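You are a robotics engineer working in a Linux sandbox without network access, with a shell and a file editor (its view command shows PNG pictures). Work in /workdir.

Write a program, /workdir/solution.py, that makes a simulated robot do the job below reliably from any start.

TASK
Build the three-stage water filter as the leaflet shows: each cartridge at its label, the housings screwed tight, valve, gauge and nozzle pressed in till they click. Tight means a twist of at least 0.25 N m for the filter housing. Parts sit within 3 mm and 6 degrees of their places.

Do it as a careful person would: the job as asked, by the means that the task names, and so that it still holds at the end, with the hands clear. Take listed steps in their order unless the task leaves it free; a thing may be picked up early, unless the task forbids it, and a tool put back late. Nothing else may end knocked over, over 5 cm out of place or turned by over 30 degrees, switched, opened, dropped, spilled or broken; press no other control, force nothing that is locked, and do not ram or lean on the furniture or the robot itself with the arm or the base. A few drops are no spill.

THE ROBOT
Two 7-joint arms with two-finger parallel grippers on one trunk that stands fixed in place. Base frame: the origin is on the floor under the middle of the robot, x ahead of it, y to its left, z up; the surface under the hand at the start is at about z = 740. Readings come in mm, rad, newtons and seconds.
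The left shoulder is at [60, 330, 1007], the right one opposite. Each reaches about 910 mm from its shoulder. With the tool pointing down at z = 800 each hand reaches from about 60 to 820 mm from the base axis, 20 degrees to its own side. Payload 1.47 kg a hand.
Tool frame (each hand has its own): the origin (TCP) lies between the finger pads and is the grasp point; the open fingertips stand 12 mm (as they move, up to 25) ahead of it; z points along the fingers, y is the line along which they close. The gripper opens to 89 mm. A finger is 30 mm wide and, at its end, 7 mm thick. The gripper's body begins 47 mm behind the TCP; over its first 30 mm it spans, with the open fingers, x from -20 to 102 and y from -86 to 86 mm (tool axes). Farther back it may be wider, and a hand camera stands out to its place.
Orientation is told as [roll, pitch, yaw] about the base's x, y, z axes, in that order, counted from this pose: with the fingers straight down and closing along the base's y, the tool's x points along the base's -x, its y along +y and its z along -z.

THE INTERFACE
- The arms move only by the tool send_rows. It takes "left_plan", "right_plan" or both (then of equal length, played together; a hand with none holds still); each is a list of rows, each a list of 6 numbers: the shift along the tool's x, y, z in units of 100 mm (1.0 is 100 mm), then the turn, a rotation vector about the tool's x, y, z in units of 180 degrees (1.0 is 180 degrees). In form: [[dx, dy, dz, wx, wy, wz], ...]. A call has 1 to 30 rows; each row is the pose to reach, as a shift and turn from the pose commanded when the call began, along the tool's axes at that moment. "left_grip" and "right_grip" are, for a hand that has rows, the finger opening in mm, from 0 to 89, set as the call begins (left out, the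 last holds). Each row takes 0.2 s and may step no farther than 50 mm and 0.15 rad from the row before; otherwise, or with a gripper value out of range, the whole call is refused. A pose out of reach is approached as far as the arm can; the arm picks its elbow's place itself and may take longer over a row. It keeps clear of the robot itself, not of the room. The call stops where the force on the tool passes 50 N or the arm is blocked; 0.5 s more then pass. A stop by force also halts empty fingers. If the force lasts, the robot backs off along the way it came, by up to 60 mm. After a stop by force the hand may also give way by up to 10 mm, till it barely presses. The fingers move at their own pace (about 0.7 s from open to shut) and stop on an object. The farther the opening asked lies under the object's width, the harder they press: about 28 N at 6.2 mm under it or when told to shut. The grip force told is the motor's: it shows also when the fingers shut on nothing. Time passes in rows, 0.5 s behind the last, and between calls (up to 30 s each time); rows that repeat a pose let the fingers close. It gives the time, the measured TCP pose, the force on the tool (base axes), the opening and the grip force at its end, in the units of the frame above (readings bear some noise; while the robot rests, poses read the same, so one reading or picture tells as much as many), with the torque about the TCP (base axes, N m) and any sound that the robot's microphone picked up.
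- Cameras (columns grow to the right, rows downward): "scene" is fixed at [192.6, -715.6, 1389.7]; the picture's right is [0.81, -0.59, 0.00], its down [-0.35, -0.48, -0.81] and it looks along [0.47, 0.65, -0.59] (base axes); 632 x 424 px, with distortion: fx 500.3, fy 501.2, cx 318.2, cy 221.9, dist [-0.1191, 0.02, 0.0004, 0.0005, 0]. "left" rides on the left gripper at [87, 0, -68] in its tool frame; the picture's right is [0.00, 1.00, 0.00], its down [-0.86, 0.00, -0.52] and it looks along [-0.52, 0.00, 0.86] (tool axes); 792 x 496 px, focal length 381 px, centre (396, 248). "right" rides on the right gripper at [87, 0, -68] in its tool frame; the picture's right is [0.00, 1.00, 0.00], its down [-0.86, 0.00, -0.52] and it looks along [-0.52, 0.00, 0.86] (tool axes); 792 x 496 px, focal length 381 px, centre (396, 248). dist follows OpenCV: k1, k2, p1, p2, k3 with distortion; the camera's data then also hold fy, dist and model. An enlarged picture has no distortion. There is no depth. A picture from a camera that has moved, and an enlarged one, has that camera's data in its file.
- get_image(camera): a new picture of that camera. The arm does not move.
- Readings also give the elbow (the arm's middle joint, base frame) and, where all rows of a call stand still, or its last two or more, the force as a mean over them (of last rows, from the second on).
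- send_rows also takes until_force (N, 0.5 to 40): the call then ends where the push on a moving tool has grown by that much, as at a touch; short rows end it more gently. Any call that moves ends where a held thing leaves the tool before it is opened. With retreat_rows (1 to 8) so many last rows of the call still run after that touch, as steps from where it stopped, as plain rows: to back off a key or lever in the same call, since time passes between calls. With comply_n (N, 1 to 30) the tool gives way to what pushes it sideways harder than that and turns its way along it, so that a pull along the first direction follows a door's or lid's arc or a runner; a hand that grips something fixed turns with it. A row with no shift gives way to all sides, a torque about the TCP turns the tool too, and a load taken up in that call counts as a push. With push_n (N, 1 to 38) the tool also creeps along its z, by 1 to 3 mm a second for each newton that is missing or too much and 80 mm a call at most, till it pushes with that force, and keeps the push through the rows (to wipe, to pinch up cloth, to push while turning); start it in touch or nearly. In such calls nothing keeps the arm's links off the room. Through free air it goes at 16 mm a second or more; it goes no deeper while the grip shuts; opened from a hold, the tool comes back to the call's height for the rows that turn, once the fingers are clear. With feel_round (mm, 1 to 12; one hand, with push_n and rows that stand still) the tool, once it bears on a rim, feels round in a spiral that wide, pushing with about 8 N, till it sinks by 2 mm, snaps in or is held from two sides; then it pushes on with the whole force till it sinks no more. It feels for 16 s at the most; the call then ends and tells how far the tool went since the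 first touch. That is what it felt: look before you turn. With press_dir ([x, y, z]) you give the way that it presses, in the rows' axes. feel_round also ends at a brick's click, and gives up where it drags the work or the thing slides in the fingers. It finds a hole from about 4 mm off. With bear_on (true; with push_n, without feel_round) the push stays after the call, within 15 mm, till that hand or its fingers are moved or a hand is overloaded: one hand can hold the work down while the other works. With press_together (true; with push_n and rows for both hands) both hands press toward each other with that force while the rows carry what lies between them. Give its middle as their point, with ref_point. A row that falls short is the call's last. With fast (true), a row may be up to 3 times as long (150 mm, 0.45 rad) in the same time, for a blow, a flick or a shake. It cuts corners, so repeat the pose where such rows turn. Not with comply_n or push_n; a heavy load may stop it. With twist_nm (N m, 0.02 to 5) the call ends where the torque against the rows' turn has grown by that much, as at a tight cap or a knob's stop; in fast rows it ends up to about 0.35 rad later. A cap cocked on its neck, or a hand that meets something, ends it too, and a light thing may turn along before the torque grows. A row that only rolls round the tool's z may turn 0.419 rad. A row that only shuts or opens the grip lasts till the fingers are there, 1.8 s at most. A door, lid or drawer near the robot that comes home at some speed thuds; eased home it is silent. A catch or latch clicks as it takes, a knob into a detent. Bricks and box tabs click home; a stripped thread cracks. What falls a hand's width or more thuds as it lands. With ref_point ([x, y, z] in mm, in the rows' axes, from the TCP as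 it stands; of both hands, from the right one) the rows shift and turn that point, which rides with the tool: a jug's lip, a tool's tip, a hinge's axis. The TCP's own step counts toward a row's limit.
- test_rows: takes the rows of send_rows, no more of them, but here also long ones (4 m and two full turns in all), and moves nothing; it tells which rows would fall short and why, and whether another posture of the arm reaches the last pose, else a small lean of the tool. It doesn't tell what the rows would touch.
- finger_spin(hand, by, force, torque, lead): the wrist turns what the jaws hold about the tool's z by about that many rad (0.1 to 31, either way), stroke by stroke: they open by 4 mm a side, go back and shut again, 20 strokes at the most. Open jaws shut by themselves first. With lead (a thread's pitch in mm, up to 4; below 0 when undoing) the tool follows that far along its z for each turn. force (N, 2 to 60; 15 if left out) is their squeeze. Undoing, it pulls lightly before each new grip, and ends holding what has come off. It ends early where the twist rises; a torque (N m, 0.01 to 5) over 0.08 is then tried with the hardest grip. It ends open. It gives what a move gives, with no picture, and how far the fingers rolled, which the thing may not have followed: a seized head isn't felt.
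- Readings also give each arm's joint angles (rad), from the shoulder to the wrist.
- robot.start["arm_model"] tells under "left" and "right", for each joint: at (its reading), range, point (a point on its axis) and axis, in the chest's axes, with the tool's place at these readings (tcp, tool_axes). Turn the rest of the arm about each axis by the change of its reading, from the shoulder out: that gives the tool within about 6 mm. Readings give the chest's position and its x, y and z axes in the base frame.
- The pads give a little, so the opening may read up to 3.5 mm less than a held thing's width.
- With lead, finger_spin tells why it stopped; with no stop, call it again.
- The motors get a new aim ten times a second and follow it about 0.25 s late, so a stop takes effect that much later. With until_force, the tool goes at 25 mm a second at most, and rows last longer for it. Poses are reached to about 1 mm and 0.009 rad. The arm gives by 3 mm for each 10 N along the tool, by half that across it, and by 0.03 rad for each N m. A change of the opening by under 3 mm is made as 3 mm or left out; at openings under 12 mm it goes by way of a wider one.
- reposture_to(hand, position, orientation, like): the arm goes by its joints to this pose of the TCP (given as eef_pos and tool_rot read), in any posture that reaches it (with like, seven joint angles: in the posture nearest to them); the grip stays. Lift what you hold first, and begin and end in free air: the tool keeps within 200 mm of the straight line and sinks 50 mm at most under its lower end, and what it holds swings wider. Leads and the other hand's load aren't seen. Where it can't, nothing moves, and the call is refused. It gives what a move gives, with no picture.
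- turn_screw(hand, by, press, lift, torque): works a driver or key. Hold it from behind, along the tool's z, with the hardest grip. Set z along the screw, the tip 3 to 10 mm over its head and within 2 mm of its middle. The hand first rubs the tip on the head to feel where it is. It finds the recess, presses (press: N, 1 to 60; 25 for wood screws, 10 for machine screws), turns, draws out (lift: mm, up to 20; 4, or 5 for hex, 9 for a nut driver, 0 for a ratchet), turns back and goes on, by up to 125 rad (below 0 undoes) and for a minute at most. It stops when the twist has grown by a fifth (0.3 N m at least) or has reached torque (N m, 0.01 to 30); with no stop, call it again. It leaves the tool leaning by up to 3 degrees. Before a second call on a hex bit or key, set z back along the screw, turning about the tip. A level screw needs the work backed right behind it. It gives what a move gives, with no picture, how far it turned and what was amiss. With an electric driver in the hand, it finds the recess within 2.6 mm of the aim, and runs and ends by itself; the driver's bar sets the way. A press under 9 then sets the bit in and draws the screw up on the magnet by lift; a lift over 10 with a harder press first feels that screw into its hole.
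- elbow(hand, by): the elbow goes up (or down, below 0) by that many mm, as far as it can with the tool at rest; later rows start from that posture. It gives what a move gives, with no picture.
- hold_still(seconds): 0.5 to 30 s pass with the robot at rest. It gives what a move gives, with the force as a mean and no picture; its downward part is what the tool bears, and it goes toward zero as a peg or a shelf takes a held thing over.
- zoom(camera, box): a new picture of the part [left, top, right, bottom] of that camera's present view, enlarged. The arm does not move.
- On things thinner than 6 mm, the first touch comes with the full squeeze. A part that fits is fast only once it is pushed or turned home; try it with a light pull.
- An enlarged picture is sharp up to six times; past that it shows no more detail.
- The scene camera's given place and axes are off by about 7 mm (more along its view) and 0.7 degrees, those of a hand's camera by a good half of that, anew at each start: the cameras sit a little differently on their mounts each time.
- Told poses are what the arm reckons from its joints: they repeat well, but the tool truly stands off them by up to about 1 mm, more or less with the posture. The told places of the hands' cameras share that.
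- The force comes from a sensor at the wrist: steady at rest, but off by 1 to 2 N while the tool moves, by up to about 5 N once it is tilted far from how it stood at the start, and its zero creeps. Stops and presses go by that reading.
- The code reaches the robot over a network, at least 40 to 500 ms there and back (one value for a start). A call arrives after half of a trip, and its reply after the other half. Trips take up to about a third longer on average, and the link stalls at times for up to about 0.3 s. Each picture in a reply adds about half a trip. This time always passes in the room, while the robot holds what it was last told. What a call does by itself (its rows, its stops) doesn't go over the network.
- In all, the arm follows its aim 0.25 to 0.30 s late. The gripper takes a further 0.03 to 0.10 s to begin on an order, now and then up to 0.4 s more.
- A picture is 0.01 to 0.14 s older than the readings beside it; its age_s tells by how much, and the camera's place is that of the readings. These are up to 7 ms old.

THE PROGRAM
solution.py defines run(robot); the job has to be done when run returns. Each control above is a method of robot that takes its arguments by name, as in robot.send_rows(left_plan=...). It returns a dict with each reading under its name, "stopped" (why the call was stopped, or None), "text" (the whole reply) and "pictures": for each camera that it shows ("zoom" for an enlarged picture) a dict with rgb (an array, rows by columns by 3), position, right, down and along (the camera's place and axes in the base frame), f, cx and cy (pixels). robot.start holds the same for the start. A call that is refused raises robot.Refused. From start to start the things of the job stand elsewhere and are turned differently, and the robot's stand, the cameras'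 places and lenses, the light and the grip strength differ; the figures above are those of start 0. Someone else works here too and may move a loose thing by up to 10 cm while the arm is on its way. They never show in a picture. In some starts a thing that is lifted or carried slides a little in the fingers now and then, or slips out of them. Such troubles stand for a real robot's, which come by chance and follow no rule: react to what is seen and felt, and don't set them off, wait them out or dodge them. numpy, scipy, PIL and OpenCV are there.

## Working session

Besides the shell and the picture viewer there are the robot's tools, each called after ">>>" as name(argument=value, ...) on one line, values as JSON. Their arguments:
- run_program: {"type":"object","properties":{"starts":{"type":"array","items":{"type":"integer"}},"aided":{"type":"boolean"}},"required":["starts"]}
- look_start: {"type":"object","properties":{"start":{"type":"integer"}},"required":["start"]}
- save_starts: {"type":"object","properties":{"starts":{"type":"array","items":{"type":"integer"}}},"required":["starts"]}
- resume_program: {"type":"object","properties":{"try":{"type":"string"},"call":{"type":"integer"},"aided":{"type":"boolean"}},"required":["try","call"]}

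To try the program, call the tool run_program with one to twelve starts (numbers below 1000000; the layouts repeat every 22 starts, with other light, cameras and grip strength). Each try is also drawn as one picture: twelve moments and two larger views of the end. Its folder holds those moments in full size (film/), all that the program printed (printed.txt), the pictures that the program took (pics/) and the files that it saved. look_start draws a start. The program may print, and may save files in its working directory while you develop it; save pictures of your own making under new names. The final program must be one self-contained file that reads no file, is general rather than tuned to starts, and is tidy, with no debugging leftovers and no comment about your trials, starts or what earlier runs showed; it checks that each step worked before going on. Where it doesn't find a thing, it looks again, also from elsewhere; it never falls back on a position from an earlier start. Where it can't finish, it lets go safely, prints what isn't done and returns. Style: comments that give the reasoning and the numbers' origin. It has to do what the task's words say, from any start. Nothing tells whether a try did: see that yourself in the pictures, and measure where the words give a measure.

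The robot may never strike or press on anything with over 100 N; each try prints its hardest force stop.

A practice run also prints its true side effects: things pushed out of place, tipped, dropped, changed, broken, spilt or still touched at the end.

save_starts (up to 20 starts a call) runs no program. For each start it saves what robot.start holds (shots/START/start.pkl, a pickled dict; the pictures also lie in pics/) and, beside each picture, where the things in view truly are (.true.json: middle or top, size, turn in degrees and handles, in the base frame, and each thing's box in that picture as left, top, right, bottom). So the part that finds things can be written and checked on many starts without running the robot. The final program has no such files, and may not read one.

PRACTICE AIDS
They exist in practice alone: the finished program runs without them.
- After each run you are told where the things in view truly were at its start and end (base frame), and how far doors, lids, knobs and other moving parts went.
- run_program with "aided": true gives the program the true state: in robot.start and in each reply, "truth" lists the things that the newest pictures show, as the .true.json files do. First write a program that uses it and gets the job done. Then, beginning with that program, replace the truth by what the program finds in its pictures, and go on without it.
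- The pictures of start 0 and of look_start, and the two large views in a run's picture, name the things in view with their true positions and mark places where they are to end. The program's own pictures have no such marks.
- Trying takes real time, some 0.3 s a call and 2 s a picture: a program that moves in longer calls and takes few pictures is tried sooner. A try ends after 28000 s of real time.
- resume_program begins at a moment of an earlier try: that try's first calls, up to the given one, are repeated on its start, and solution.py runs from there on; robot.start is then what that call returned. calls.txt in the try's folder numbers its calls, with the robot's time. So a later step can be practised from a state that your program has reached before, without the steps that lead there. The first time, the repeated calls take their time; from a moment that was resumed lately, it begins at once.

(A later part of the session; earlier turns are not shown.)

```bash
cd /workdir; cat src/p1_geom.py src/p2*.py src/p3*.py
```

```text
"""Builds the three-stage water filter in the order of its leaflet: seal rings, core tubes, cartridges,
housings, and then valve, gauge and nozzle.

The hands' cameras find all things by matching models of their shapes with the pictures. Each part is
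gripped so that it can be stood upright, is measured in the fingers, and is lowered by feel. Housings
are turned till they are tight, fittings are pressed till they click. Each step is checked by sight or
touch; after a slip, or when a thing has been moved, the robot looks again and does the step anew.
"""

import collections
import contextlib
import functools
import heapq
import itertools
import math
import re
import warnings

import cv2
import numpy as np
from scipy.ndimage import grey_dilation
from scipy.spatial.transform import Rotation

# ---------------------------------------------------------------------------
# Poses. A pose is a 4 x 4 matrix; lengths are in mm, angles in rad.
# ---------------------------------------------------------------------------

UP = np.array([0.0, 0.0, 1.0])
rad = math.radians


def pose(rotation=None, position=(0, 0, 0)):
    result = np.eye(4)
    if rotation is not None:
        result[:3, :3] = rotation
    result[:3, 3] = position
    return result


def shift(x=0.0, y=0.0, z=0.0):
    return pose(None, (x, y, z))


def turn(x=0.0, y=0.0, z=0.0):
    """The pose that turns by the rotation vector (x, y, z)."""
    return pose(Rotation.from_rotvec((x, y, z)).as_matrix())


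def inverse(p):
    return pose(p[:3, :3].T, -p[:3, :3].T @ p[:3, 3])


def apply(p, points):
    return np.asarray(points) @ p[:3, :3].T + p[:3, 3]


def unit(v):
    return v / np.maximum(np.linalg.norm(v, axis=-1, keepdims=True), 1e-9)


def rotation_vector(p):
    return Rotation.from_matrix(p[:3, :3]).as_rotvec()


def wrap(angle):
    return (angle + math.pi) % (2 * math.pi) - math.pi


def yaw_of(p):
    return math.atan2(p[1, 0], p[0, 0])


def tilt_of(p):
    """How far the z axis of a pose leans from the vertical."""
    return math.acos(np.clip(p[2, 2], -1, 1))


def along(origin, z_axis):
    """Some pose whose z axis is the given one."""
    z = unit(np.asarray(z_axis, float))
    x = unit(np.cross((0, 1, 0) if abs(z[1]) < 0.9 else (1, 0, 0), z))
    return pose(np.column_stack([x, np.cross(z, x), z]), origin)


# ---------------------------------------------------------------------------
# Solids. Each can tell its edges as seen from a point, which lines of sight it
# blocks, and how far points are from it. The same models thus serve for finding
# things in pictures and for keeping the arms off them.
# ---------------------------------------------------------------------------

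NO_EDGE = np.zeros((0, 3)), np.zeros((0, 3))
SKIN = 0.2  # solids shrink by this for sight tests, or they would hide their own edges


def slab(start, direction, low, high):
    """The stretch of start + t * direction that lies between low and high."""
    direction = np.where(np.abs(direction) < 1e-9, 1e-9, direction)
    a, b = (low - start) / direction, (high - start) / direction
    return np.minimum(a, b), np.maximum(a, b)


def spread(low, high, step):
    """The middles of equal cells, about `step` wide, between low and high."""
    count = max(1, round((high - low) / step))
    return low + (np.arange(count) + 0.5) * (high - low) / count


def line_points(a, b, step):
    count = max(1, int(np.linalg.norm(b - a) / step))
    share = (np.arange(count)[:, None] + 0.5) / count
    return a + share * (b - a), np.tile(unit(b - a), (count, 1))


class Rod:
    """A cylinder or cone from a to b, maybe with a bore, or with lines round it at some distances
    from a. Smooth joints show no rims."""

    def __init__(self, a, b, radius, end_radius=None, bore=0.0, colour=None, clear=False, rims=True, lines=()):
        a, b = (np.array((0, 0, e) if np.isscalar(e) else e, float) for e in (a, b))
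        self.frame = along(a, b - a)
        self.back = inverse(self.frame)
        self.length = np.linalg.norm(b - a)
        self.radii = (radius, radius if end_radius is None else end_radius)
        self.bore, self.colour, self.clear = bore, colour, clear
        self.rims = [(z, r) for z, outer in zip((0, self.length), self.radii) for r in (outer, bore) if r and rims]
        self.lines = [(z, radius) for z in lines]
        self.hull = apply(self.frame, [(r * math.cos(a), r * math.sin(a), z) for z, r in zip((0, self.length), self.radii)
                                       for a in spread(0, 2 * math.pi, 0.3)])

    def edges(self, eye, step):
        eye = apply(self.back, eye)
        pieces = [NO_EDGE]
        distinct = math.hypot(*eye[:2]) / np.linalg.norm(eye) > step / 4  # seen from afar and aslant, lines run together
        for z, r in self.rims + self.lines * int(distinct):
            angles = np.linspace(0, 2 * math.pi, max(8, int(2 * math.pi * r / step)), False)
            c, s = np.cos(angles), np.sin(angles)
            pieces.append((np.column_stack([r * c, r * s, z + 0 * c]), np.column_stack([-s, c, 0 * c])))
        # The two flanks lie where the lines of sight just touch the mantle.
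        r0, r1 = self.radii
        touch = (r0 + (r1 - r0) * eye[2] / self.length) / max(math.hypot(*eye[:2]), 1e-6)
        if abs(touch) < 1:
            for side in (-1, 1):
                angle = math.atan2(eye[1], eye[0]) + side * math.acos(touch)
                out = np.array([math.cos(angle), math.sin(angle), 0])
                pieces.append(line_points(r0 * out, r1 * out + self.length * UP, step))
        points, tangents = (np.vstack(p) for p in zip(*pieces))
        return apply(self.frame, points), tangents @ self.frame[:3, :3].T

    def skin(self, step):
        """Points spread over the mantle and both ends."""
        outer = max(self.radii)
        rings = [(np.interp(z, (0, self.length), self.radii), z) for z in spread(0, self.length, step)]
        rings += [(r, z) for r in spread(self.bore, outer, step) for z in (0, self.length)]
        return apply(self.frame, [(r * math.cos(a), r * math.sin(a), z) for r, z in rings
                                  for a in spread(0, 2 * math.pi, step / r)])

    def hides(self, points, eye):
        start = apply(self.back, points)
        ray = apply(self.back, eye) - start
        a = np.maximum((ray[:, :2] ** 2).sum(1), 1e-9)
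        nearest = -(start[:, :2] * ray[:, :2]).sum(1) / a
        miss = (start[:, :2] ** 2).sum(1) - a * nearest ** 2

        def within(radius):
            half = np.sqrt(np.maximum(radius ** 2 - miss, 0) / a)
            return nearest - half, nearest + half

        enter, leave = slab(start[:, 2], ray[:, 2], SKIN, self.length - SKIN)
        first, last = within(min(self.radii) - SKIN)
        enter, leave = np.maximum(np.maximum(enter, first), 0), np.minimum(np.minimum(leave, last), 1)
        hidden = enter < leave
        if self.bore:
            first, last = within(self.bore + SKIN)
            hidden &= (enter < first) | (leave > last)
        return hidden

    def distance(self, points):
        local = apply(self.back, points)
        radial = np.hypot(local[..., 0], local[..., 1]) - max(self.radii)
        axial = np.abs(local[..., 2] - self.length / 2) - self.length / 2
        return (np.hypot(np.maximum(radial, 0), np.maximum(axial, 0))
                + np.minimum(np.maximum(radial, axial), 0))


class Block:
    """A box between two corners, given in the axes of `frame`."""

    def __init__(self, low, high, colour=None, frame=np.eye(4)):
        low, high = np.array(low, float), np.array(high, float)
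        self.frame = frame @ shift(*(low + high) / 2)
        self.back = inverse(self.frame)
        self.half = np.abs(high - low) / 2
        self.colour, self.clear = colour, False
        self.hull = self.edges(None, 4)[0]

    def edges(self, eye, step):
        pieces = []
        for axis, sign_a, sign_b in itertools.product(range(3), (-1, 1), (-1, 1)):
            if self.half[axis] > 1:
                pieces.append(line_points(*(np.roll((end, sign_a, sign_b), axis) * self.half
                                            for end in (-1, 1)), step))
        points, tangents = (np.vstack(p) for p in zip(*pieces))
        return apply(self.frame, points), tangents @ self.frame[:3, :3].T

    def skin(self, step):
        points = []
        for axis in range(3):
            lines = [(-h, h) if i == axis else spread(-h, h, step) for i, h in enumerate(self.half)]
            points += itertools.product(*lines)
        return apply(self.frame, points)

    def hides(self, points, eye):
        start = apply(self.back, points)
        enter, leave = slab(start, apply(self.back, eye) - start, SKIN - self.half, self.half - SKIN)
        return (np.maximum(enter.max(1), 0) < np.minimum(leave.min(1), 1)) & (self.half.min() > SKIN)

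    def distance(self, points):
        excess = np.abs(apply(self.back, points)) - self.half
        return np.linalg.norm(np.maximum(excess, 0), axis=-1) + np.minimum(excess.max(-1), 0)


def hidden_by(solids, points, eye):
    hidden = np.zeros(len(points), bool)
    for solid in solids:
        if not solid.clear:
            hidden |= solid.hides(points, eye)
    return hidden


def visible_edges(solids, eye, step):
    """Points on the edges that are seen from `eye`, and their directions."""
    points, tangents = (np.vstack(p) for p in zip(*(s.edges(eye, step) for s in solids)))
    seen = ~hidden_by(solids, points, eye)
    return points[seen], tangents[seen]


# ---------------------------------------------------------------------------
# The things of the job, with sizes measured in calibrated pictures. A part's z
# axis points up once it is fitted, and its origin is then its lowest point.
# ---------------------------------------------------------------------------

TABLE = 740.0


class Kind:
    """The shape of a thing, and the ways in which it can rest on a level top.

    `telling` are the colours by which it is looked for. A rest is a pose on the plane
    z = 0 and the turn about the vertical after which it looks the same (0: any turn).
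    `holds` are the heights on its axis at which it may be gripped, the best first.
    `spots` name the points at which a colour shows that is not that of a whole solid.
    """

    def __init__(self, name, solids, telling, rests, holds=(), **spots):
        self.name, self.solids, self.telling, self.rests, self.holds = name, solids, telling, rests, holds
        self.spots = spots
        self.reversible = any(period == math.pi for _, period in rests)  # both ends are alike
        self.one_sided = any(period and rest[2, 2] > 0.9 for rest, period in rests)  # its turn about its axis shows
        self.fine = np.vstack([s.skin(2 if holds else 4) for s in solids])  # to judge grips by
        self.on_table = [(rest, period) for rest, period in rests if apply(rest, self.fine)[:, 2].min() < 1]
        self.top = self.fine[:, 2].max()
        self.middle = (self.fine.min(0) + self.fine.max(0)) / 2
        self.radius = np.linalg.norm(self.fine - self.middle, axis=1).max() + 2
        skins = [s.skin(np.clip(self.radius / 12, 2.5, 10)) for s in solids]
        self.skin = np.vstack(skins)
        self.colours = np.concatenate([[s.colour or ""] * len(p) for s, p in zip(solids, skins)])

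    def propped(self):
        """Rough poses in which a fallen part may lean on other things, or lie on top of them."""
        if self.radius > 60:
            return []
        flat = self.top < 10
        tilts = (20, 45, 70) if flat else (30, 55, 72) if self.reversible else (55, 72, 108, 125)
        leaning = [turn(y=rad(tilt)) @ turn(z=roll) for tilt in tilts for roll in ((1.6, -1.6) if self.one_sided else (0,))]
        level = [rest for rest, _ in self.rests[:2]]
        poses = [(where, 0) for where in leaning] + [(where, height) for where in level for height in (4, 22, 30, 44)]
        poses += [(where, 30) for where in leaning if flat or abs(where[2, 2]) < 0.4]
        return [shift(*-apply(where, self.middle)[:2], height - apply(where, self.fine)[:, 2].min()) @ where for where, height in poses]

    def marks(self, where):
        """For each telling colour, some of the points at which it shows."""
        return {colour: apply(where, points) for colour, points in self.own_marks(*np.round(4 * where[2, :3])).items()}

    @functools.lru_cache(None)
    def own_marks(self, *up):
        """Faces that look upward count if there are any, as the others lie in shade. "Busy" stands
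        for sharp contrasts, which show all over a small thing."""
        above, below = (np.min([s.distance(self.skin + lift * unit(np.array(up))) for s in self.solids if not s.clear], 0)
                        for lift in (1.5, -1.5))
        for counted in ((above > 0.7) & (below < -0.7), True):
            marks = {colour: self.skin if colour == "busy" else self.skin[counted & (self.colours == colour)]
                     for colour in self.telling}
            marks = {colour: np.random.default_rng(0).permutation(points)[:40]
                     for colour, points in {**marks, **self.spots}.items() if len(points) > 5}
            if marks:
                break
        return marks


class Thing:
    """One thing of some kind, where it is believed to be."""

    def __init__(self, kind, where):
        self.kind, self.pose = kind, where
        self.fitted = False
        self.doubted = False  # it seemed gone once

    @property
    def middle(self):
        return apply(self.pose, self.kind.middle)

    @property
    def skin(self):
        return apply(self.pose, self.kind.skin)

    def hides(self, points, eye):
        rays = unit(points - eye)
        if not (np.linalg.norm(np.cross(rays, self.middle - eye), axis=1) < self.kind.radius).any():
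            return np.zeros(len(points), bool)
        back = inverse(self.pose)
        return hidden_by(self.kind.solids, apply(back, points), apply(back, eye))

    def distance(self, points):
        local = apply(inverse(self.pose), points)
        return np.min([s.distance(local) for s in self.kind.solids], axis=0)


def standing(period=0.0, height=0.0):
    return shift(z=height), period


def lying(radius, centre, roll=0.0, period=2 * math.pi):
    """On its side; at roll 0 the thing's x axis points down."""
    return shift(z=radius) @ turn(y=math.pi / 2) @ turn(z=roll) @ shift(z=-centre), period


def peg(x, y, low, high, radius, **options):
    return Rod((x, y, low), (x, y, high), radius, **options)


# The manifold's x axis runs from IN to OUT, and its labels lie toward -y.
DECK, BOSS_TOP, PORT_TOP = 30.0, 44.0, 46.0
BOSSES = (-88.0, 0.0, 88.0)
VALVE_PORT, GAUGE_PORT, NOZZLE_PORT = (-168.0, -28.0), (-168.0, 32.0), (168.0, 0.0)
LABELS = [Block((x - 33, -54, DECK), (x + 33, -36, DECK)) for x in BOSSES]
TITLE = Block((-77, -59, 7), (77, -59, 21))  # white print on its side, which could pass for a small part
MANIFOLD = Kind(
    "manifold",
    [Block((-198, -59, 0), (198, 59, DECK), "blue"), *LABELS,
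     *(peg(x, 0, DECK, BOSS_TOP, 21.7, bore=6.8, colour="blue") for x in BOSSES),
     *(peg(x, y, DECK, PORT_TOP, 11, bore=bore, colour="white")
       for (x, y), bore in ((VALVE_PORT, 5.2), (GAUGE_PORT, 4.2), (NOZZLE_PORT, 6.2))),
     *(Block((end * 198, -14, 0), (end * 222, 14, 3)) for end in (-1, 1))],
    ("blue", "white"), [standing(2 * math.pi)])

# The leaflet leans back by 30 degrees over its foot plate. It is told by its six blue drawings.
BOARD = shift(y=-93, z=4) @ turn(x=rad(60))
DRAWINGS = [(-131, 42), (0, 59), (134, 64), (-127, 199), (0, 170), (140, 170)]
LEAFLET = Kind(
    "leaflet", [Block((-210, 0, -3), (210, 300, 0), frame=BOARD), Block((-210, -93, 0), (210, 96, 4))],
    (), [standing(2 * math.pi)],
    blue=apply(BOARD, [(x + dx, y, 0) for x, y in DRAWINGS for dx in (-35, 0, 35)]))

# The holder and the two blocks lie along their z axes, so that they are gripped like rods.
POSTS, POST_TOP, PEG_TOP, PEG_RADIUS = (-90.0, 0.0, 90.0), 18.0, 21.0, 21.0
HOLDER = Kind(
    "seal holder",
    [Block((-125, -30, 0), (125, 30, 6), "wood"),
     *(peg(x, 0, 6, POST_TOP, 25.5, colour="wood") for x in POSTS),
     *(peg(x, 0, POST_TOP, PEG_TOP, PEG_RADIUS, colour="wood") for x in POSTS)],
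    ("wood",), [standing(math.pi)])
TUBE_HOLES = (-50, 0, 50)


def drilled_block(name, height, length, holes, holds):
    """The rims of the holes, each a place and a radius, tell a block's ends from those of its shadow."""
    solids = [Block((-height / 2, -24, -length / 2), (height / 2, 24, length / 2), "wood"),
              *(Rod((-height / 2, 0, z), (1 - height / 2, 0, z), radius, colour="wood") for z, radius in holes)]
    return Kind(name, solids, ("wood",), [lying(height / 2, 0, period=math.pi)], holds)


TUBE_BLOCK = drilled_block("tube block", 30, 148, [(z, 7.4) for z in TUBE_HOLES], (0, -25, 25, -55, 55))
FITTING_BLOCK = drilled_block("fitting block", 22, 178, ((-65, 5.9), (0, 4.4), (65, 5.9)), (0, -30, 30, -55, 55, -75, 75))
STANDS = [HOLDER, FITTING_BLOCK, TUBE_BLOCK]

RING_BORE, RING_RADIUS, RING_HEIGHT = 23.1, 28.0, 4.0
RING = Kind("seal ring", [Rod(0, RING_HEIGHT, RING_RADIUS, bore=RING_BORE, colour="red")],
            ("red",), [standing(height=POST_TOP), standing()])
# The tube's grey goes from black to brighter than the table with the light, so it is told by its nine slots.
TUBE = Kind("core tube", [Rod(0, 88, 6.4, bore=5, lines=[z + side for z in range(20, 69, 6) for side in (-0.8, 0.8)])],
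            (), [lying(6.4, 44, period=math.pi), standing()], holds=(78, 64, 44), slotted=[(0, 0, z) for z in range(21, 68, 2)])
CARTRIDGES = {
    colour: Kind(name, [Rod(low, high, radius, bore=7.3, colour=colour, rims=radius == 19)
                        for low, high, radius in ((0, 5, 19), (5, 67, 18.3), (67, 72, 19))],
                 (colour, "busy") if colour == "dark" else (colour,), [standing(), lying(19, 36, period=math.pi)], holds=(58, 46, 34))
    for colour, name in (("white", "sediment cartridge"), ("dark", "carbon cartridge"),
                         ("orange", "resin cartridge"))}
HOUSING = Kind(
    "filter housing",
    [Rod(0, 14, 27, bore=22.7, colour="blue"), Rod(14, 87, 25.9, clear=True, rims=False),
     Rod(87, 94, 25.9, 21, clear=True, rims=False)],
    ("blue",), [lying(27, 47), standing(), (shift(z=94) @ turn(x=math.pi), 0.0)], holds=(62, 48, 74, 34))

# The fittings' stems go 14 mm into a port or into the block, whose holes end 8 mm over the table.
STEM, IN_BLOCK = 14.0, 8.0


def barrel(low, high, radius, colour=None):
    """A turned piece of a fitting, with a chamfer of a fifth of its radius at each end."""
    cut = radius / 5
    return [Rod(low, low + cut, radius - cut, radius, colour=colour), Rod(high - cut, high, radius, radius - cut, colour=colour),
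            Rod(low + cut, high - cut, radius, colour=colour, rims=False)]


VALVE = Kind(
    "inlet valve",
    [*barrel(0, 17, 5, "white"), *barrel(STEM, 54, 9.5, "white"), *barrel(52, 64, 6),
     Rod((9, 0, 34), (12.6, 0, 34), 5), Block((12.6, -3.3, 21.3), (16.7, 3.3, 46.7), "red")],
    ("white", "red"),
    [*(lying(9.5, 34, rad(roll)) for roll in (72, -72, 130, -130, 180)), standing(2 * math.pi, IN_BLOCK)],
    holds=(38, 46, 30, 20))
LEVER = np.array([(x, 0, 46) for x in (13.5, 14.5, 15.5)])  # its upper end
NEEDLE = apply(turn(z=rad(-135)), [(x, 0, 44) for x in range(4, 13)])  # it rests on the dial's zero
GAUGE = Kind(
    "pressure gauge",
    [*barrel(0, 16, 4), Rod(STEM + 0.5, 26.4, 7, colour="brass"), Rod(26.4, 43, 18.8, colour="dark"), Rod(43.9, 44.2, 17.4, colour="white")],
    ("dark", "white", "brass", "busy"),
    [lying(19, 35), standing(), standing(height=IN_BLOCK), (shift(z=44) @ turn(x=math.pi), 0.0)],
    holds=(42, 36))
SPOUT = [(0, 0, 48), (0, 0, 68), (3.3, 0, 74), (10, 0, 77), (19, 0, 77), (24.5, 0, 74.5), (26, 0, 70), (26, 0, 64.5)]
NOZZLE = Kind(
    "outlet nozzle",
    [*barrel(0, 17, 6), *barrel(STEM, 48, 9.5),
     *(Rod(a, b, 3.8, rims=False) for a, b in zip(SPOUT, SPOUT[1:]))],
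    (),
    [lying(9.5, 34, rad(78)), lying(9.5, 34, rad(-78)), standing(2 * math.pi, IN_BLOCK)],
    holds=(33, 40, 26, 18), gleam=[(0, 0, z) for z in range(3, 68, 5)] + SPOUT[1:] * 2)

# The places that hold parts ready: for a kind, what holds it, and its poses in that thing's frame.
SEATS = {TUBE: (TUBE_BLOCK, [shift(9, 0, z) @ turn(y=-math.pi / 2) for z in TUBE_HOLES])}


# ---------------------------------------------------------------------------
# The hand, in the tool frame. Each finger rides on a 55 mm parallel link, so its
# tip moves ahead as it closes.
# ---------------------------------------------------------------------------

WIDEST = 89.0
PAD = 15.0  # half the width of a finger
CAMERA = shift(86.5, 0, -67.7) @ turn(y=-rad(31.2))  # z is its line of sight


def link_angle(opening):
    return math.asin((35.5 - (WIDEST - opening) / 2) / 55)


def fingertip(opening):
    """How far the fingertips stand ahead of the TCP."""
    return 55 * math.cos(link_angle(opening)) - 30


@functools.lru_cache(None)
def fingers(opening):
    tip, swing = fingertip(opening), link_angle(WIDEST) - link_angle(opening)
    elbow = np.array([35, -91]) + np.array([46, 17]) * math.cos(swing) + np.array([-17, 46]) * math.sin(swing)
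    solids = []
    for side in (-1, 1):
        pad, joint = side * opening / 2, (0, side * elbow[0], elbow[1])
        knuckle, link = (pad + side * 11, tip - 46), (0, pad + side * 26, tip - 61)
        solids += [Block((-PAD - 1, pad, tip - 44), (PAD + 1, pad + side * 7, tip)),
                   Block((-12, pad + side * 7, tip - 40), (12, pad + side * 13, tip - 11)),
                   Rod((-14, *knuckle), (14, *knuckle), 8), Rod((0, *knuckle), link, 9),
                   Rod(link, joint, 7), Rod(joint, (0, side * 35, -91), 7)]
    return solids


# The end and the far side of each open pad, as they stand out against the table in the hand's own camera.
PADS = Kind("pads", [Block((x0, y, z0), (x1, y, z1)) for y in (-WIDEST / 2, WIDEST / 2)
                     for x0, z0, x1, z1 in ((-11, 10.6, 11, 10.6), (-14.8, -20, -14.8, 7))], (), [])
PALM = [Block((-25, -52, -95), (25, 52, -48)), Block((-36, -50, -150), (36, 50, -95)),
        Block((-58, -15, -125), (-33, 15, -86)), Rod(-270, -150, 42),
        Rod((35, 0, -128), (85, 0, -95), 8), Block((-14, -14, -26), (14, 14, 0), frame=CAMERA)]
# ---------------------------------------------------------------------------
# The arms: kinematics, and the commands of the robot in base-frame poses.
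# ---------------------------------------------------------------------------

TOOL_DOWN = np.diag([-1.0, 1.0, -1.0])  # the tool's axes where roll, pitch and yaw read zero
JOINT_RESERVE = 0.1    # plans stay this far from the joints' ends, to leave room for corrections
LEAST_EASE = 0.1       # reached with the elbow some 10 mm short of its full stretch
WRIST_BEND = (-1.2, 2.3)  # joint 6: beyond these the hand folds onto the forearm
PARKED = np.array((250.0, 480.0, 1130.0))  # where the left TCP waits while the other arm works; the right one opposite
WILLING = np.array([1, 1, 0.3, 1, 0.6, 1, 1])  # joint 3 swings the elbow aside, so it is spared


def axis_turns(axis, angles):
    """Rotation matrices about one axis, by Rodrigues' formula."""
    x, y, z = axis
    k = np.array([[0, -z, y], [z, 0, -x], [-y, x, 0]])
    return np.eye(3) + np.sin(angles)[:, None, None] * k + (1 - np.cos(angles))[:, None, None] * (k @ k)


class Chain:
    """The kinematics of one arm, for many postures at once."""

    def __init__(self, model, chest):
        self.zero, self.limits = np.array(model["at"]), np.array(model["range"])
        self.points = apply(chest, model["point"])
        self.axes = unit(np.array(model["axis"]) @ chest[:3, :3].T)
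        self.tool = chest @ pose(Rotation.from_matrix(np.array(model["tool_axes"]).T).as_matrix(), model["tcp"])
        self.shoulder = self.points[0]
        self.side = np.sign(self.shoulder[1])

    def forward(self, joints):
        """The tool's poses, and a point on and the direction of each joint's axis."""
        joints = np.atleast_2d(joints)
        frames = np.tile(np.eye(4), (len(joints), 1, 1))
        points, axes = [], []
        for i, (point, axis) in enumerate(zip(self.points, self.axes)):
            points.append(frames[:, :3, :3] @ point + frames[:, :3, 3])
            axes.append(frames[:, :3, :3] @ axis)
            frames[:, :3, :3] = frames[:, :3, :3] @ axis_turns(axis, joints[:, i] - self.zero[i])
            frames[:, :3, 3] = points[-1] - frames[:, :3, :3] @ point
        return frames @ self.tool, np.stack(points, 1), np.stack(axes, 1)

    def slopes(self, joints):
        """The tool's poses and how each joint moves it; 300 mm weigh as much as one radian."""
        tools, points, axes = self.forward(joints)
        return tools, np.concatenate([np.cross(axes, tools[:, None, :3, 3] - points) / 300, axes], 2)

    def solve(self, targets, seeds=None):
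        """Postures for tool poses, and which of them are fit for use."""
        targets = np.reshape(targets, (-1, 4, 4))
        joints = self.first_guess(targets) if seeds is None else np.array(np.broadcast_to(seeds, (len(targets), 7)))
        busy = np.arange(len(targets))
        for _ in range(30):
            tools, slopes = self.slopes(joints[busy])
            error = np.hstack([(targets[busy, :3, 3] - tools[:, :3, 3]) / 300, Rotation.from_matrix(
                targets[busy, :3, :3] @ tools[:, :3, :3].transpose(0, 2, 1)).as_rotvec()])
            far = np.linalg.norm(error, axis=1) > 1e-3
            busy = busy[far]
            if not len(busy):
                break
            slopes = slopes[far] * WILLING[:, None]
            step = WILLING * np.linalg.solve(slopes @ slopes.transpose(0, 2, 1) + 1e-3 * np.eye(7),
                                             slopes @ error[far, :, None])[..., 0]
            joints[busy] += step / np.maximum(1, np.abs(step).max(1, keepdims=True) / 0.4)
            joints[busy, 3] = np.maximum(joints[busy, 3], 0.4)
        if seeds is None:
            joints[:, 6] = wrap(joints[:, 6])
        good = ((joints > self.limits[:, 0] + JOINT_RESERVE) & (joints < self.limits[:, 1] - JOINT_RESERVE)).all(1)
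        good &= (joints[:, 5] > WRIST_BEND[0]) & (joints[:, 5] < WRIST_BEND[1])
        good &= self.ease(joints) > LEAST_EASE
        # The robot keeps a wrist some 220 mm off the middle of the other hand.
        other_hand = (PARKED + (30, 0, 60)) * (1, -self.side, 1)
        good &= np.linalg.norm(self.forward(joints)[1][:, 4:] - other_hand, axis=2).min(1) > 250
        good[busy] = False
        return joints, good

    def first_guess(self, targets):
        """The elbow straight above the line from shoulder to wrist, far from the table."""
        wrist = targets[:, :3, 3] - 250 * targets[:, :3, 2] - self.shoulder
        joints = np.tile([0, 0.3, 0, 1.5, 0, 1.2, 0], (len(targets), 1)).astype(float)
        joints[:, 0] = np.arctan2(wrist[:, 1], wrist[:, 0]) * self.axes[0, 2]
        # The last joint only rolls the tool, so it is set at once and not searched for.
        tools, _, axes = self.forward(joints)
        joints[:, 6] = np.arctan2((np.cross(tools[:, :3, 0], targets[:, :3, 0]) * axes[:, 6]).sum(1),
                                  (tools[:, :3, 0] * targets[:, :3, 0]).sum(1))
        return joints

    def can_roll(self, joints, angle):
        """Whether the last joint has the range to turn a hanging tool so far about the vertical."""
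        rolled = joints[6] + angle * self.forward(joints)[2][0, 6, 2]
        return self.limits[6, 0] + JOINT_RESERVE < rolled < self.limits[6, 1] - JOINT_RESERVE

    def ease(self, joints):
        """How readily the tool moves in its hardest direction: zero in a singular posture."""
        return np.linalg.svd(self.slopes(joints)[1], compute_uv=False)[:, -1]
```

```bash
cd /workdir; cat src/p4*.py
```

```text
# ---------------------------------------------------------------------------
# Seeing. Colours suggest where a thing may be; its model's edges, matched with
# the edges in the pictures, then say whether and exactly where it is there.
# ---------------------------------------------------------------------------

FAINT = 5.0  # grey levels per pixel: an edge this steep counts half; the grain makes about 1.5
TRIALS = np.random.default_rng(0).normal(size=(2500, 6)) * (np.arange(2500) > 0)[:, None]
USUAL_CAST = np.float32((1.03, 1, 0.91))  # of the table under the room's warm light
CELL = 4.0   # mm, of the plan of the table on which colours are gathered


def ramp(values, zero, one):
    return np.clip((values - zero) / (one - zero), 0, 1)


def morph(image, operation, size):
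    return cv2.morphologyEx(image, operation, np.ones((size, size)))


def twist(x):
    return shift(*x[:3]) @ turn(*x[3:])


class View:
    """One picture of a hand's camera."""

    def __init__(self, picture, arm):
        self.arm, self.tool, self.opening = arm, arm.pose, round(arm.opening)
        axes = np.column_stack([picture[name] for name in ("right", "down", "along")])
        self.told = pose(Rotation.from_matrix(axes).as_matrix(), picture["position"])
        self.focal, self.centre = picture["f"], np.array([picture["cx"], picture["cy"]]) - 0.5
        rgb = cv2.GaussianBlur(picture["rgb"].astype(np.float32), (0, 0), 0.8)
        # Most of what is not strongly coloured is the grey table, which gives light and colour cast away.
        rgb /= USUAL_CAST
        some = rgb[::4, ::4].reshape(-1, 3)
        plain = some[(some.min(1) > 0.78 * some.max(1)) & (some.max(1) > 70)]
        rgb /= np.median(plain, axis=0) if len(plain) > 300 else 130
        self.size = rgb.shape[1::-1]
        self.colours = self.sort_colours(rgb)
        grey = rgb.mean(2, keepdims=True)
        vivid = 75 * (grey + 1.5 * (rgb - grey))  # edges between colours are trusted more than those of shadows
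        self.slopes = [cv2.Sobel(vivid, -1, *order, scale=1 / 8) for order in ((1, 0), (0, 1))]
        self.align()

    @staticmethod
    def sort_colours(rgb):
        """How well each pixel passes for each colour. The table is (1, 1, 1); the bounds are
        those between which the parts stay from deep shade to glare."""
        light = rgb.mean(2)
        warm, cold = ((rgb[..., i] - rgb[..., 1]) / (3 * light + 0.1) for i in (0, 2))
        hue, depth = np.degrees(np.arctan2(cold, warm)), np.hypot(warm, cold)
        plain = ramp(depth, 0.09, 0.05)
        contrast = morph(light, cv2.MORPH_GRADIENT, 5)
        streaks = morph(morph(light, cv2.MORPH_TOPHAT, 11), cv2.MORPH_DILATE, 3)
        cracks = morph(light, cv2.MORPH_BLACKHAT, 7)
        slots = morph(morph(cracks / (light + cracks + 0.1), cv2.MORPH_CLOSE, 13), cv2.MORPH_OPEN, 5)  # side by side, not alone

        def hues(low, high, least):
            return ramp(hue, low - 7, low) * ramp(hue, high + 7, high) * ramp(depth, least / 2, least)

        colours = {"blue": hues(95, 145, 0.11), "red": hues(-15, 12, 0.13), "orange": hues(-50, -24, 0.2),
                   "wood": hues(-64, -32, 0.07) * ramp(depth, 0.26, 0.19), "brass": hues(-78, -55, 0.18),
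                   "white": plain * ramp(light, 1.1, 1.35), "dark": plain * ramp(light, 0.85, 0.6),
                   "busy": plain * ramp(contrast, 0.15, 0.45), "gleam": plain * ramp(streaks, 0.1, 0.35),
                   "slotted": ramp(morph(depth, cv2.MORPH_DILATE, 5), 0.14, 0.07) * ramp(slots, 0.03, 0.12),
                   "pink": ramp(warm, 0, 0.15), "table": ramp(depth, 0.07, 0.04) * ramp(light, 0.3, 0.5)}
        return {name: (255 * share).astype(np.uint8) for name, share in colours.items()}

    def align(self):
        """Takes on the camera's mounting as it is known now."""
        self.frame = self.told @ self.arm.mounting
        self.back, self.eye = inverse(self.frame), self.frame[:3, 3]
        self.free = 1 - self.outline(fingers(self.opening), self.tool, 4)

    def project(self, points):
        local = apply(self.back, points)
        return self.centre + self.focal * local[..., :2] / np.maximum(local[..., 2:], 1), local[..., 2]

    def outline(self, solids, where, margin):
        """The pixels that solids cover, and `margin` pixels round them."""
        mask = np.zeros(self.size[::-1], np.uint8)
        for solid in solids:
            pixels, depth = self.project(apply(where, solid.hull))
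            if (depth > 10).sum() > 2:
                cv2.fillConvexPoly(mask, cv2.convexHull(pixels[depth > 10].round().astype(np.int32)), 1)
        return cv2.dilate(mask, np.ones((2 * margin + 1,) * 2))

    def sample(self, image, pixels):
        pixels = np.float32(pixels).reshape(len(pixels), -1, 2)
        return cv2.remap(image, pixels, None, cv2.INTER_LINEAR)

    def sees(self, points, things=()):
        pixels, depth = self.project(points)
        seen = (depth > 20) & (pixels > 4).all(1) & (pixels < np.array(self.size) - 5).all(1)
        seen[seen] = self.free[tuple(pixels[seen, ::-1].round().astype(int).T)] > 0
        for thing in things:
            seen[seen] = ~thing.hides(points[seen], self.eye)
        return seen

    def on_plan(self, image, height, corner, cells):
        """An image of this view as it falls on a level plane, in cells from `corner` on."""
        lens = np.array([[self.focal, 0, self.centre[0]], [0, self.focal, self.centre[1]], [0, 0, 1]])
        plane = np.array([[CELL, 0, corner[0]], [0, CELL, corner[1]], [0, 0, height], [0, 0, 1]])
        return cv2.warpPerspective(image, lens @ self.back[:3] @ plane, tuple(cells),
                                   flags=cv2.WARP_INVERSE_MAP | cv2.INTER_LINEAR)


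class Edges:
    """A thing's visible edges in one view, and what the picture shows across each of their points."""

    def __init__(self, thing, view, others):
        self.view = view
        pixel = np.linalg.norm(thing.middle - view.eye) / view.focal
        step = max(1.5, thing.kind.radius / 40, 3 * pixel)
        points, tangents = visible_edges(thing.kind.solids, apply(inverse(thing.pose), view.eye), step)
        points = apply(thing.pose, points)
        seen = view.sees(points, others) | (thing.kind is PADS)
        self.points, tangents = points[seen], tangents[seen] @ thing.pose[:3, :3].T
        self.pixels, depth = view.project(self.points)
        motion = (view.focal * view.back[:2, :3] - (self.pixels - view.centre)[..., None] * view.back[2, :3])
        motion /= depth[:, None, None]
        self.normals = unit((motion @ tangents[..., None])[..., 0])[:, ::-1] * (1, -1)
        self.pixels_per_mm = (self.normals[:, None] @ motion)[:, 0]

    def slopes(self, frame):
        """By how many pixels each point moves across its edge with a twist in the given frame."""
        linear = self.pixels_per_mm @ frame[:3, :3]
        return np.hstack([linear, np.cross(apply(inverse(frame), self.points), linear)])

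    def crests(self, reach):
        """For each point and each pixel up to `reach` across its edge: how clear an edge runs
        there alongside it (0 to 1), and its exact distance."""
        offsets = np.arange(-reach - 1, reach + 2)
        if not len(self.points):
            return np.zeros((2, 0, 2 * reach + 1))
        spots = self.pixels[:, None] + offsets[:, None] * self.normals[:, None]
        gx, gy = (self.view.sample(image, spots) for image in self.view.slopes)
        nx, ny = self.normals.T[..., None, None]
        across = np.linalg.norm(gx * nx + gy * ny, axis=2)
        steep = np.maximum(across - 2 * np.linalg.norm(gx * ny - gy * nx, axis=2), 0)[:, 1:-1]
        before, here, after = across[:, :-2], across[:, 1:-1], across[:, 2:]
        clear = ((here >= before) & (here > after)) * steep ** 2 / (steep ** 2 + FAINT ** 2)
        return clear, offsets[1:-1] + np.clip((after - before) / np.maximum(4 * here - 2 * (before + after), 1e-6), -0.5, 0.5)

    def nearest(self, reach):
        """The distance to the best edge within `reach` of each point, and its weight."""
        clear, distance = self.crests(reach)
        best = (clear * np.exp(-0.5 * (distance / (0.6 * reach)) ** 2)).argmax(1)[:, None]
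        return np.take_along_axis(distance, best, 1)[:, 0], np.take_along_axis(clear, best, 1)[:, 0]


def best_views(thing, views, others, count=3):
    """The views that show a thing largest."""
    some = thing.skin[::len(thing.kind.skin) // 30]
    worth = [view.sees(some, others).mean() / np.linalg.norm(thing.middle - view.eye) for view in views]
    return [views[i] for i in np.argsort(worth)[::-1][:count] if worth[i] > 0.3 * max(worth)]


def robust_step(slopes, distances, weights, so_far, scale):
    """A least-squares step, in units of the prior's spread, that ignores stray edges. As the
    errors of neighbouring points go together, each counts as if it were 2 pixels unsure."""
    step = np.zeros(len(so_far))
    for _ in range(5):
        weighted = slopes.T * weights / (1 + ((distances - slopes @ step) / scale) ** 2) / 2 ** 2
        step = np.linalg.solve(weighted @ slopes + np.eye(len(step)), weighted @ distances - so_far)
    return step


def colour_shares(thing, views, others, frame=np.eye(4), twists=np.zeros((1, 6))):
    """How much of its telling colours a thing would show after each of some small twists."""
    shares = []
    for colour, points in thing.kind.marks(thing.pose).items():
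        seen = [view.sees(points, others if colour in thing.kind.spots else [thing, *others]) for view in views]
        if np.sum(seen) > 5:
            local = apply(inverse(frame), points)
            moved = apply(frame, local + twists[:, None, :3] + np.cross(twists[:, None, 3:], local))
            shares.append(np.hstack([view.sample(view.colours[colour], view.project(moved[:, some])[0])
                                     for view, some in zip(views, seen) if some.any()]).mean(1) / 255)
    return np.mean(shares, 0) if shares else np.full(len(twists), 0.1)


def weigh(kind, edges, colours):
    """One figure from the two kinds of evidence. Chrome mirrors the table, so its outline says less
    than its gleam."""
    trust = 0.4 if "gleam" in kind.spots else 1
    return np.maximum(edges, 0) ** trust * colours ** (1.5 - trust)


def fit(thing, views, others, doubt, frame=None, rough=False):
    """Moves a thing's pose onto its edges and colours in the views. `doubt` is the spread of the
    pose so far, as a twist in `frame` (if left out: the base's axes, at the thing's middle)."""
    frame = shift(*thing.middle) if frame is None else frame
    start, doubt, total = inverse(frame) @ thing.pose, np.array(doubt, float), np.zeros(6)
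    others = [other for other in others if other is not thing]
    # First all points vote on many trial poses: that is not misled by highlights and stripes.
    for share, reach in ((1, 0),) if rough else ((1, 0), (0.35, 0), (0, 3), (0, 2)):
        edges = [Edges(thing, view, others) for view in views]
        if sum(len(e.points) for e in edges) < 10:
            return
        centre = frame @ shift(*total[:3] * doubt[:3])
        slopes = np.vstack([e.slopes(centre) for e in edges]) * doubt
        if share:
            blur = share * np.percentile(np.linalg.norm(slopes, axis=1), 80)
            reach = int(min(2.5 * blur, 50)) + 2
            clear = np.vstack([e.crests(reach)[0] for e in edges])
            width = max(1.5, 0.3 * blur)
            votes = grey_dilation(clear, structure=-(np.arange(-int(width), int(width) + 1)[None] / (width + 1)) ** 2)
            trials = share * TRIALS[:700 if rough else None] * (doubt > 0)
            few = slice(None, None, len(slopes) // 250 + 1)
            places = np.clip(np.rint(slopes[few] @ trials.T).astype(int) + reach, 0, 2 * reach)
            tally = weigh(thing.kind, np.take_along_axis(votes[few], places, 1).mean(0),
                          colour_shares(thing, views, others, centre, trials * doubt) + 0.05)
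            total = total + trials[(tally * (1 - 0.008 * ((total + trials) ** 2).sum(1))).argmax()]
        else:
            distances, weights = (np.concatenate(part) for part in zip(*(e.nearest(reach) for e in edges)))
            total = total + robust_step(slopes, distances, weights, total, reach / 3)
        thing.pose = frame @ twist(total * doubt) @ start


def support(thing, views, others):
    """For each point on a thing's edges that is in sight, how well the views bear it out (0 to 1)."""
    others = [other for other in others if other is not thing]
    found = [Edges(thing, view, others).nearest(3) for view in views]
    return np.array([share for distances, weights in found for share in weights * ramp(np.abs(distances), 2.5, 1)])


def edge_share(thing, views, others):
    shares = support(thing, views, others)
    return shares.mean() if len(shares) > 15 else 0.0


def merit(thing, views, others):
    """How well the views bear a thing out, from 0 to 1."""
    others = [other for other in others if other is not thing]
    return weigh(thing.kind, edge_share(thing, views, others), colour_shares(thing, views, others)[0])


def red_turn(thing, view, mark):
    """By how much a thing is turned about its axis from its pose so far, as told by some points of a red
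    mark. The gauge's needle is thinner than a pixel's blur, so it only tinges the white."""
    angles = np.radians(np.arange(360))
    points = apply(thing.pose, mark @ axis_turns(UP, angles).transpose(0, 2, 1))
    tinge = view.sample(view.colours["pink"], view.project(points)[0]).mean(1)
    peak = np.maximum(tinge - (tinge.max() + np.median(tinge)) / 2, 0)
    return np.angle(peak @ np.exp(1j * angles))


def spout_turn(nozzle, view):
    """The same for the nozzle, from the way in which the streaks of light run along the top of its spout."""
    points = apply(nozzle.pose, list(itertools.product(spread(8, 21, 0.5), spread(-5.5, 5.5, 0.25), (78,))))
    pixels = view.project(points)[0]
    slopes = np.stack([view.sample(image, pixels)[:, 0] for image in view.slopes], 2)
    x, y = (slopes @ (view.project(points + axis)[0] - pixels)[..., None] for axis in nozzle.pose[:3, :2].T)
    streaks = -(x + 1j * y) ** 2  # a streak has no direction, so its angle counts double
    double = np.angle(streaks.sum())
    for _ in range(3):
        double = np.angle(streaks[np.abs(wrap(np.angle(streaks) - double)) < 0.6].sum())
    return double / 2


def true_turn(fitting, view):
    """Sets a standing fitting's turn right by a view from straight above."""
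    for _ in range(2):
        if fitting.kind is NOZZLE:
            fitting.pose = fitting.pose @ turn(z=spout_turn(fitting, view))
        else:
            centred = Thing(fitting.kind, fitting.pose)
            fit(centred, [view], (), (1, 1, 0, 0, 0, 0))
            fitting.pose = fitting.pose @ turn(z=red_turn(centred, view, NEEDLE if fitting.kind is GAUGE else LEVER))


def calibrate(arms, manifold, views):
    """Finds how the hands' cameras really sit, from views of the manifold and of their own pads.
    The priors are the 4 mm and 0.4 degrees by which their mountings are said to be off, and the
    millimetre by which an arm may stand off its told pose, differently in each view."""
    doubt = np.array([(4, 4, 4, 0.007, 0.007, 0.007)] * len(arms) + [(10, 10, 0, 0, 0, 0.03)]
                     + [(0.7, 0.7, 0.7, 0.002, 0.002, 0.002)] * len(views))
    twists, frame = np.zeros(doubt.shape), manifold.pose
    for stage, reach in enumerate((16, 12, 8, 6, 10, 6, 4, 3, 2, 2)):
        found = []
        for i, view in enumerate(views, len(arms) + 1):
            # The pads are so near that they lie within reach only once the manifold has done the rough work.
            for thing in [Thing(MANIFOLD, manifold.pose @ twist(twists[i]))] + [Thing(PADS, view.tool)] * (stage > 3):
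                edges = Edges(thing, view, ())
                slopes = np.zeros((len(edges.points), *doubt.shape))
                slopes[:, arms.index(view.arm)] = -edges.slopes(view.frame)
                if thing.kind is MANIFOLD:
                    slopes[:, i] = slopes[:, len(arms)] = edges.slopes(thing.pose)
                found.append(((slopes * doubt).reshape(-1, doubt.size), *edges.nearest(reach)))
        so_far = (twists / np.maximum(doubt, 1e-9)).ravel()
        twists += robust_step(*map(np.concatenate, zip(*found)), so_far, reach / 3).reshape(-1, 6) * doubt
        manifold.pose = frame @ twist(twists[len(arms)])
        for arm, error in zip(arms, twists):
            arm.mounting = twist(error)
        for view in views:
            view.align()


class Plan:
    """The colours that several views show over a part of the table, seen from above."""

    def __init__(self, views, known, low, high, refuted=()):
        self.views, self.known, self.refuted = views, known, refuted
        self.corner = np.array(low, float)
        self.cells = np.ceil((np.array(high) - low) / CELL).astype(int)
        self.pictures, self.levels = {}, {}

    def unexplained(self, view, colour):
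        """The pixels of a colour, leaving out those that known things account for."""
        if (view, colour) not in self.pictures:
            counts = view.free.copy()
            for thing in self.known:
                solids = [s for s in thing.kind.solids if s.colour == colour or thing.kind in (LEAFLET, RING) and colour != "wood"
                          or colour in ("busy", "gleam", "slotted") and s.colour not in ("wood", "blue")]
                solids += [TITLE] * (thing.kind is MANIFOLD)
                if solids:
                    counts &= 1 - view.outline(solids, thing.pose, 3)
            self.pictures[view, colour] = np.dstack([view.colours[colour] * counts / np.float32(255), counts])
        return self.pictures[view, colour]

    def share(self, colour, height):
        """For each cell, the share of the views that show a colour at that height above it."""
        level = 8 * round(height / 8)
        if (colour, level) not in self.levels:
            both = sum(view.on_plan(self.unexplained(view, colour), level, self.corner, self.cells) for view in self.views)
            self.levels[colour, level] = both[..., 0] / (both[..., 1] + 0.3)
        return self.levels[colour, level]

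    def table(self):
        """The outline of the table's top, the largest grey patch, less a rim of 40 mm."""
        grey = morph(np.uint8(self.share("table", TABLE) > 0.55), cv2.MORPH_OPEN, 7)
        patch = max(cv2.findContours(grey, cv2.RETR_EXTERNAL, cv2.CHAIN_APPROX_SIMPLE)[0], key=cv2.contourArea)
        top = cv2.erode(cv2.fillConvexPoly(0 * grey, cv2.convexHull(patch), 1), np.ones((21, 21)), borderValue=0)
        return np.float32(cv2.convexHull(cv2.findNonZero(top))[:, 0] * CELL + self.corner)

    def suspects(self, kind, rest, period, table):
        """Poses in one kind of rest at which a thing's colours show, the likeliest first."""
        allowed = np.zeros(self.cells[::-1], np.uint8)
        cv2.fillConvexPoly(allowed, np.int32((table - self.corner) / CELL), 1)
        found, marks = [], kind.marks(shift(z=TABLE) @ rest)
        for yaw in np.arange(0, period - 0.01, rad(5 if kind.radius > 100 else 15)) if period else (0,):
            tally = allowed
            for colour, points in marks.items():
                points = apply(turn(z=yaw), points)
                tally = tally * sum(np.roll(self.share(colour, z), (-round(y / CELL), -round(x / CELL)), (0, 1))
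                                    for x, y, z in points) / len(points)
            rows, columns = np.nonzero((tally == cv2.dilate(tally, np.ones((7, 7)))) & (tally > 0.2 * tally.max()))
            found += [(tally[r, c], (c, r), yaw) for r, c in zip(rows, columns)]
        for _, cell, yaw in sorted(found, reverse=True)[:150]:
            yield shift(*self.corner + CELL * np.array(cell), TABLE) @ turn(z=yaw) @ rest

    def possible(self, thing, propped):
        """Whether a thing would have something to rest on, and not be inside another. A standing
        part may stick in a hole with up to a third of its skin."""
        skin = thing.skin
        gaps = np.array([other.distance(skin) for other in self.known] + [skin[:, 2] - TABLE])
        resting = gaps[:-1].min() < 7 if propped else gaps.min() < 4
        inside = 0.2 if propped else 0.35 if thing.pose[2, 2] > 0.9 else 0.15
        return (resting and gaps[-1].min() > -6 and (gaps < -2).mean(1).max() < inside
                and (gaps[:-1] < 1).mean(1).max(initial=0) < 0.45)

    def worth(self, thing, views):
        """A match's merit, cut down if known things account for its colours, or if it has misled before."""
        own = shown = 0.1
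        for view, (colour, points) in itertools.product(views, thing.kind.marks(thing.pose).items()):
            pixels = view.project(points[view.sees(points, self.known)])[0]
            if len(pixels):
                own += view.sample(self.unexplained(view, colour), pixels)[..., 0].sum()
                shown += view.sample(view.colours[colour], pixels).sum() / 255
        misled = sum(ramp(np.linalg.norm(other.middle - thing.middle), 35, 20) for other in self.refuted if other.kind is thing.kind)
        return merit(thing, views, self.known) * ramp(own / shown, 0.1, 0.7) * 0.72 ** min(misled, 2)

    def search(self, kind, table, fallen=False):
        """The best match for a kind of thing that is not one of the known things, and its merit.
        A thing that may have fallen is also looked for on top of the others, and leaning on them."""
        holder, seats = SEATS.get(kind, (None, ()))
        seated = self.best(kind, [([thing.pose @ seat for thing in self.known if thing.kind is holder for seat in seats], 0)])
        if seated[0] > 0.2:
            return seated
        fallen = fallen and kind.propped
        rests = kind.rests + [(raised(rest, DECK), period) for rest, period in kind.on_table if fallen]
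        found = self.best(kind, [(self.suspects(kind, rest, period, table), period) for rest, period in rests])
        found = found if found[0] > seated[0] else seated
        if found[1] and kind in STANDS:  # their even colour tells little of how far along their length they lie
            way = found[1].pose[:3, 0 if kind is HOLDER else 2]
            slid = self.best(kind, [([shift(*step * way) @ found[1].pose for step in (-20, -10, 10, 20)], 1)])
            found = slid if slid[0] > found[0] else found
        if fallen and found[0] < 0.5:
            propped = self.best(kind, [(self.suspects(kind, rest, 2 * math.pi, table), 1) for rest in kind.propped], True)
            found = propped if propped[0] > found[0] + 0.05 else found
        if fallen and found[1] and min(other.distance(found[1].skin).min() for other in self.known) < 7:
            varied = self.varied(found[1])
            found = varied if varied[0] > found[0] + 0.03 else found
        return found

    def varied(self, thing):
        """The best match near a part that touches others: it may rest at any roll, and its ends are easily mixed up."""
        kind, hub, best = thing.kind, shift(z=thing.kind.middle[2]), (0, None)
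        views = best_views(thing, self.views, self.known, 4)
        for end, roll in itertools.product((0, math.pi), (-1, -0.5, 0, 0.5, 1) if kind.one_sided else (0,)):
            guess = Thing(kind, thing.pose @ hub @ turn(x=end) @ turn(z=roll) @ inverse(hub))
            for share in (1, 0.4):
                fit(guess, views, self.known, share * np.array((4, 4, 5, 0.12, 0.12, 0.25 * kind.one_sided)), guess.pose @ hub)
            if self.possible(guess, True):
                best = max(best, (self.worth(guess, views), guess), key=lambda pair: pair[0])
        return best

    def best(self, kind, groups, propped=False):
        tried = []
        for poses, period in groups:
            turning = (0.03 if kind.radius > 100 else 0.12) * bool(period)
            doubt = np.array((5, 5, 4 * propped, 0.12 * propped, 0.12 * propped, turning))
            things = (thing for thing in (Thing(kind, where) for where in poses) if self.possible(thing, propped))
            for thing in itertools.islice(things, 16 if period and not propped else 8):
                views = best_views(thing, self.views, self.known, 2 + propped)
                fit(thing, views, self.known, doubt, rough=True)
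                tried.append((self.worth(thing, views), thing, doubt))
        best = 0, None
        for _, thing, doubt in sorted(tried, key=lambda entry: -entry[0])[:5]:
            views = best_views(thing, self.views, self.known, 4)
            fit(thing, views, self.known, doubt * (0.8 if propped else 0.45))
            if self.possible(thing, propped):
                best = max(best, (self.worth(thing, views), thing), key=lambda pair: pair[0])
        return best
```

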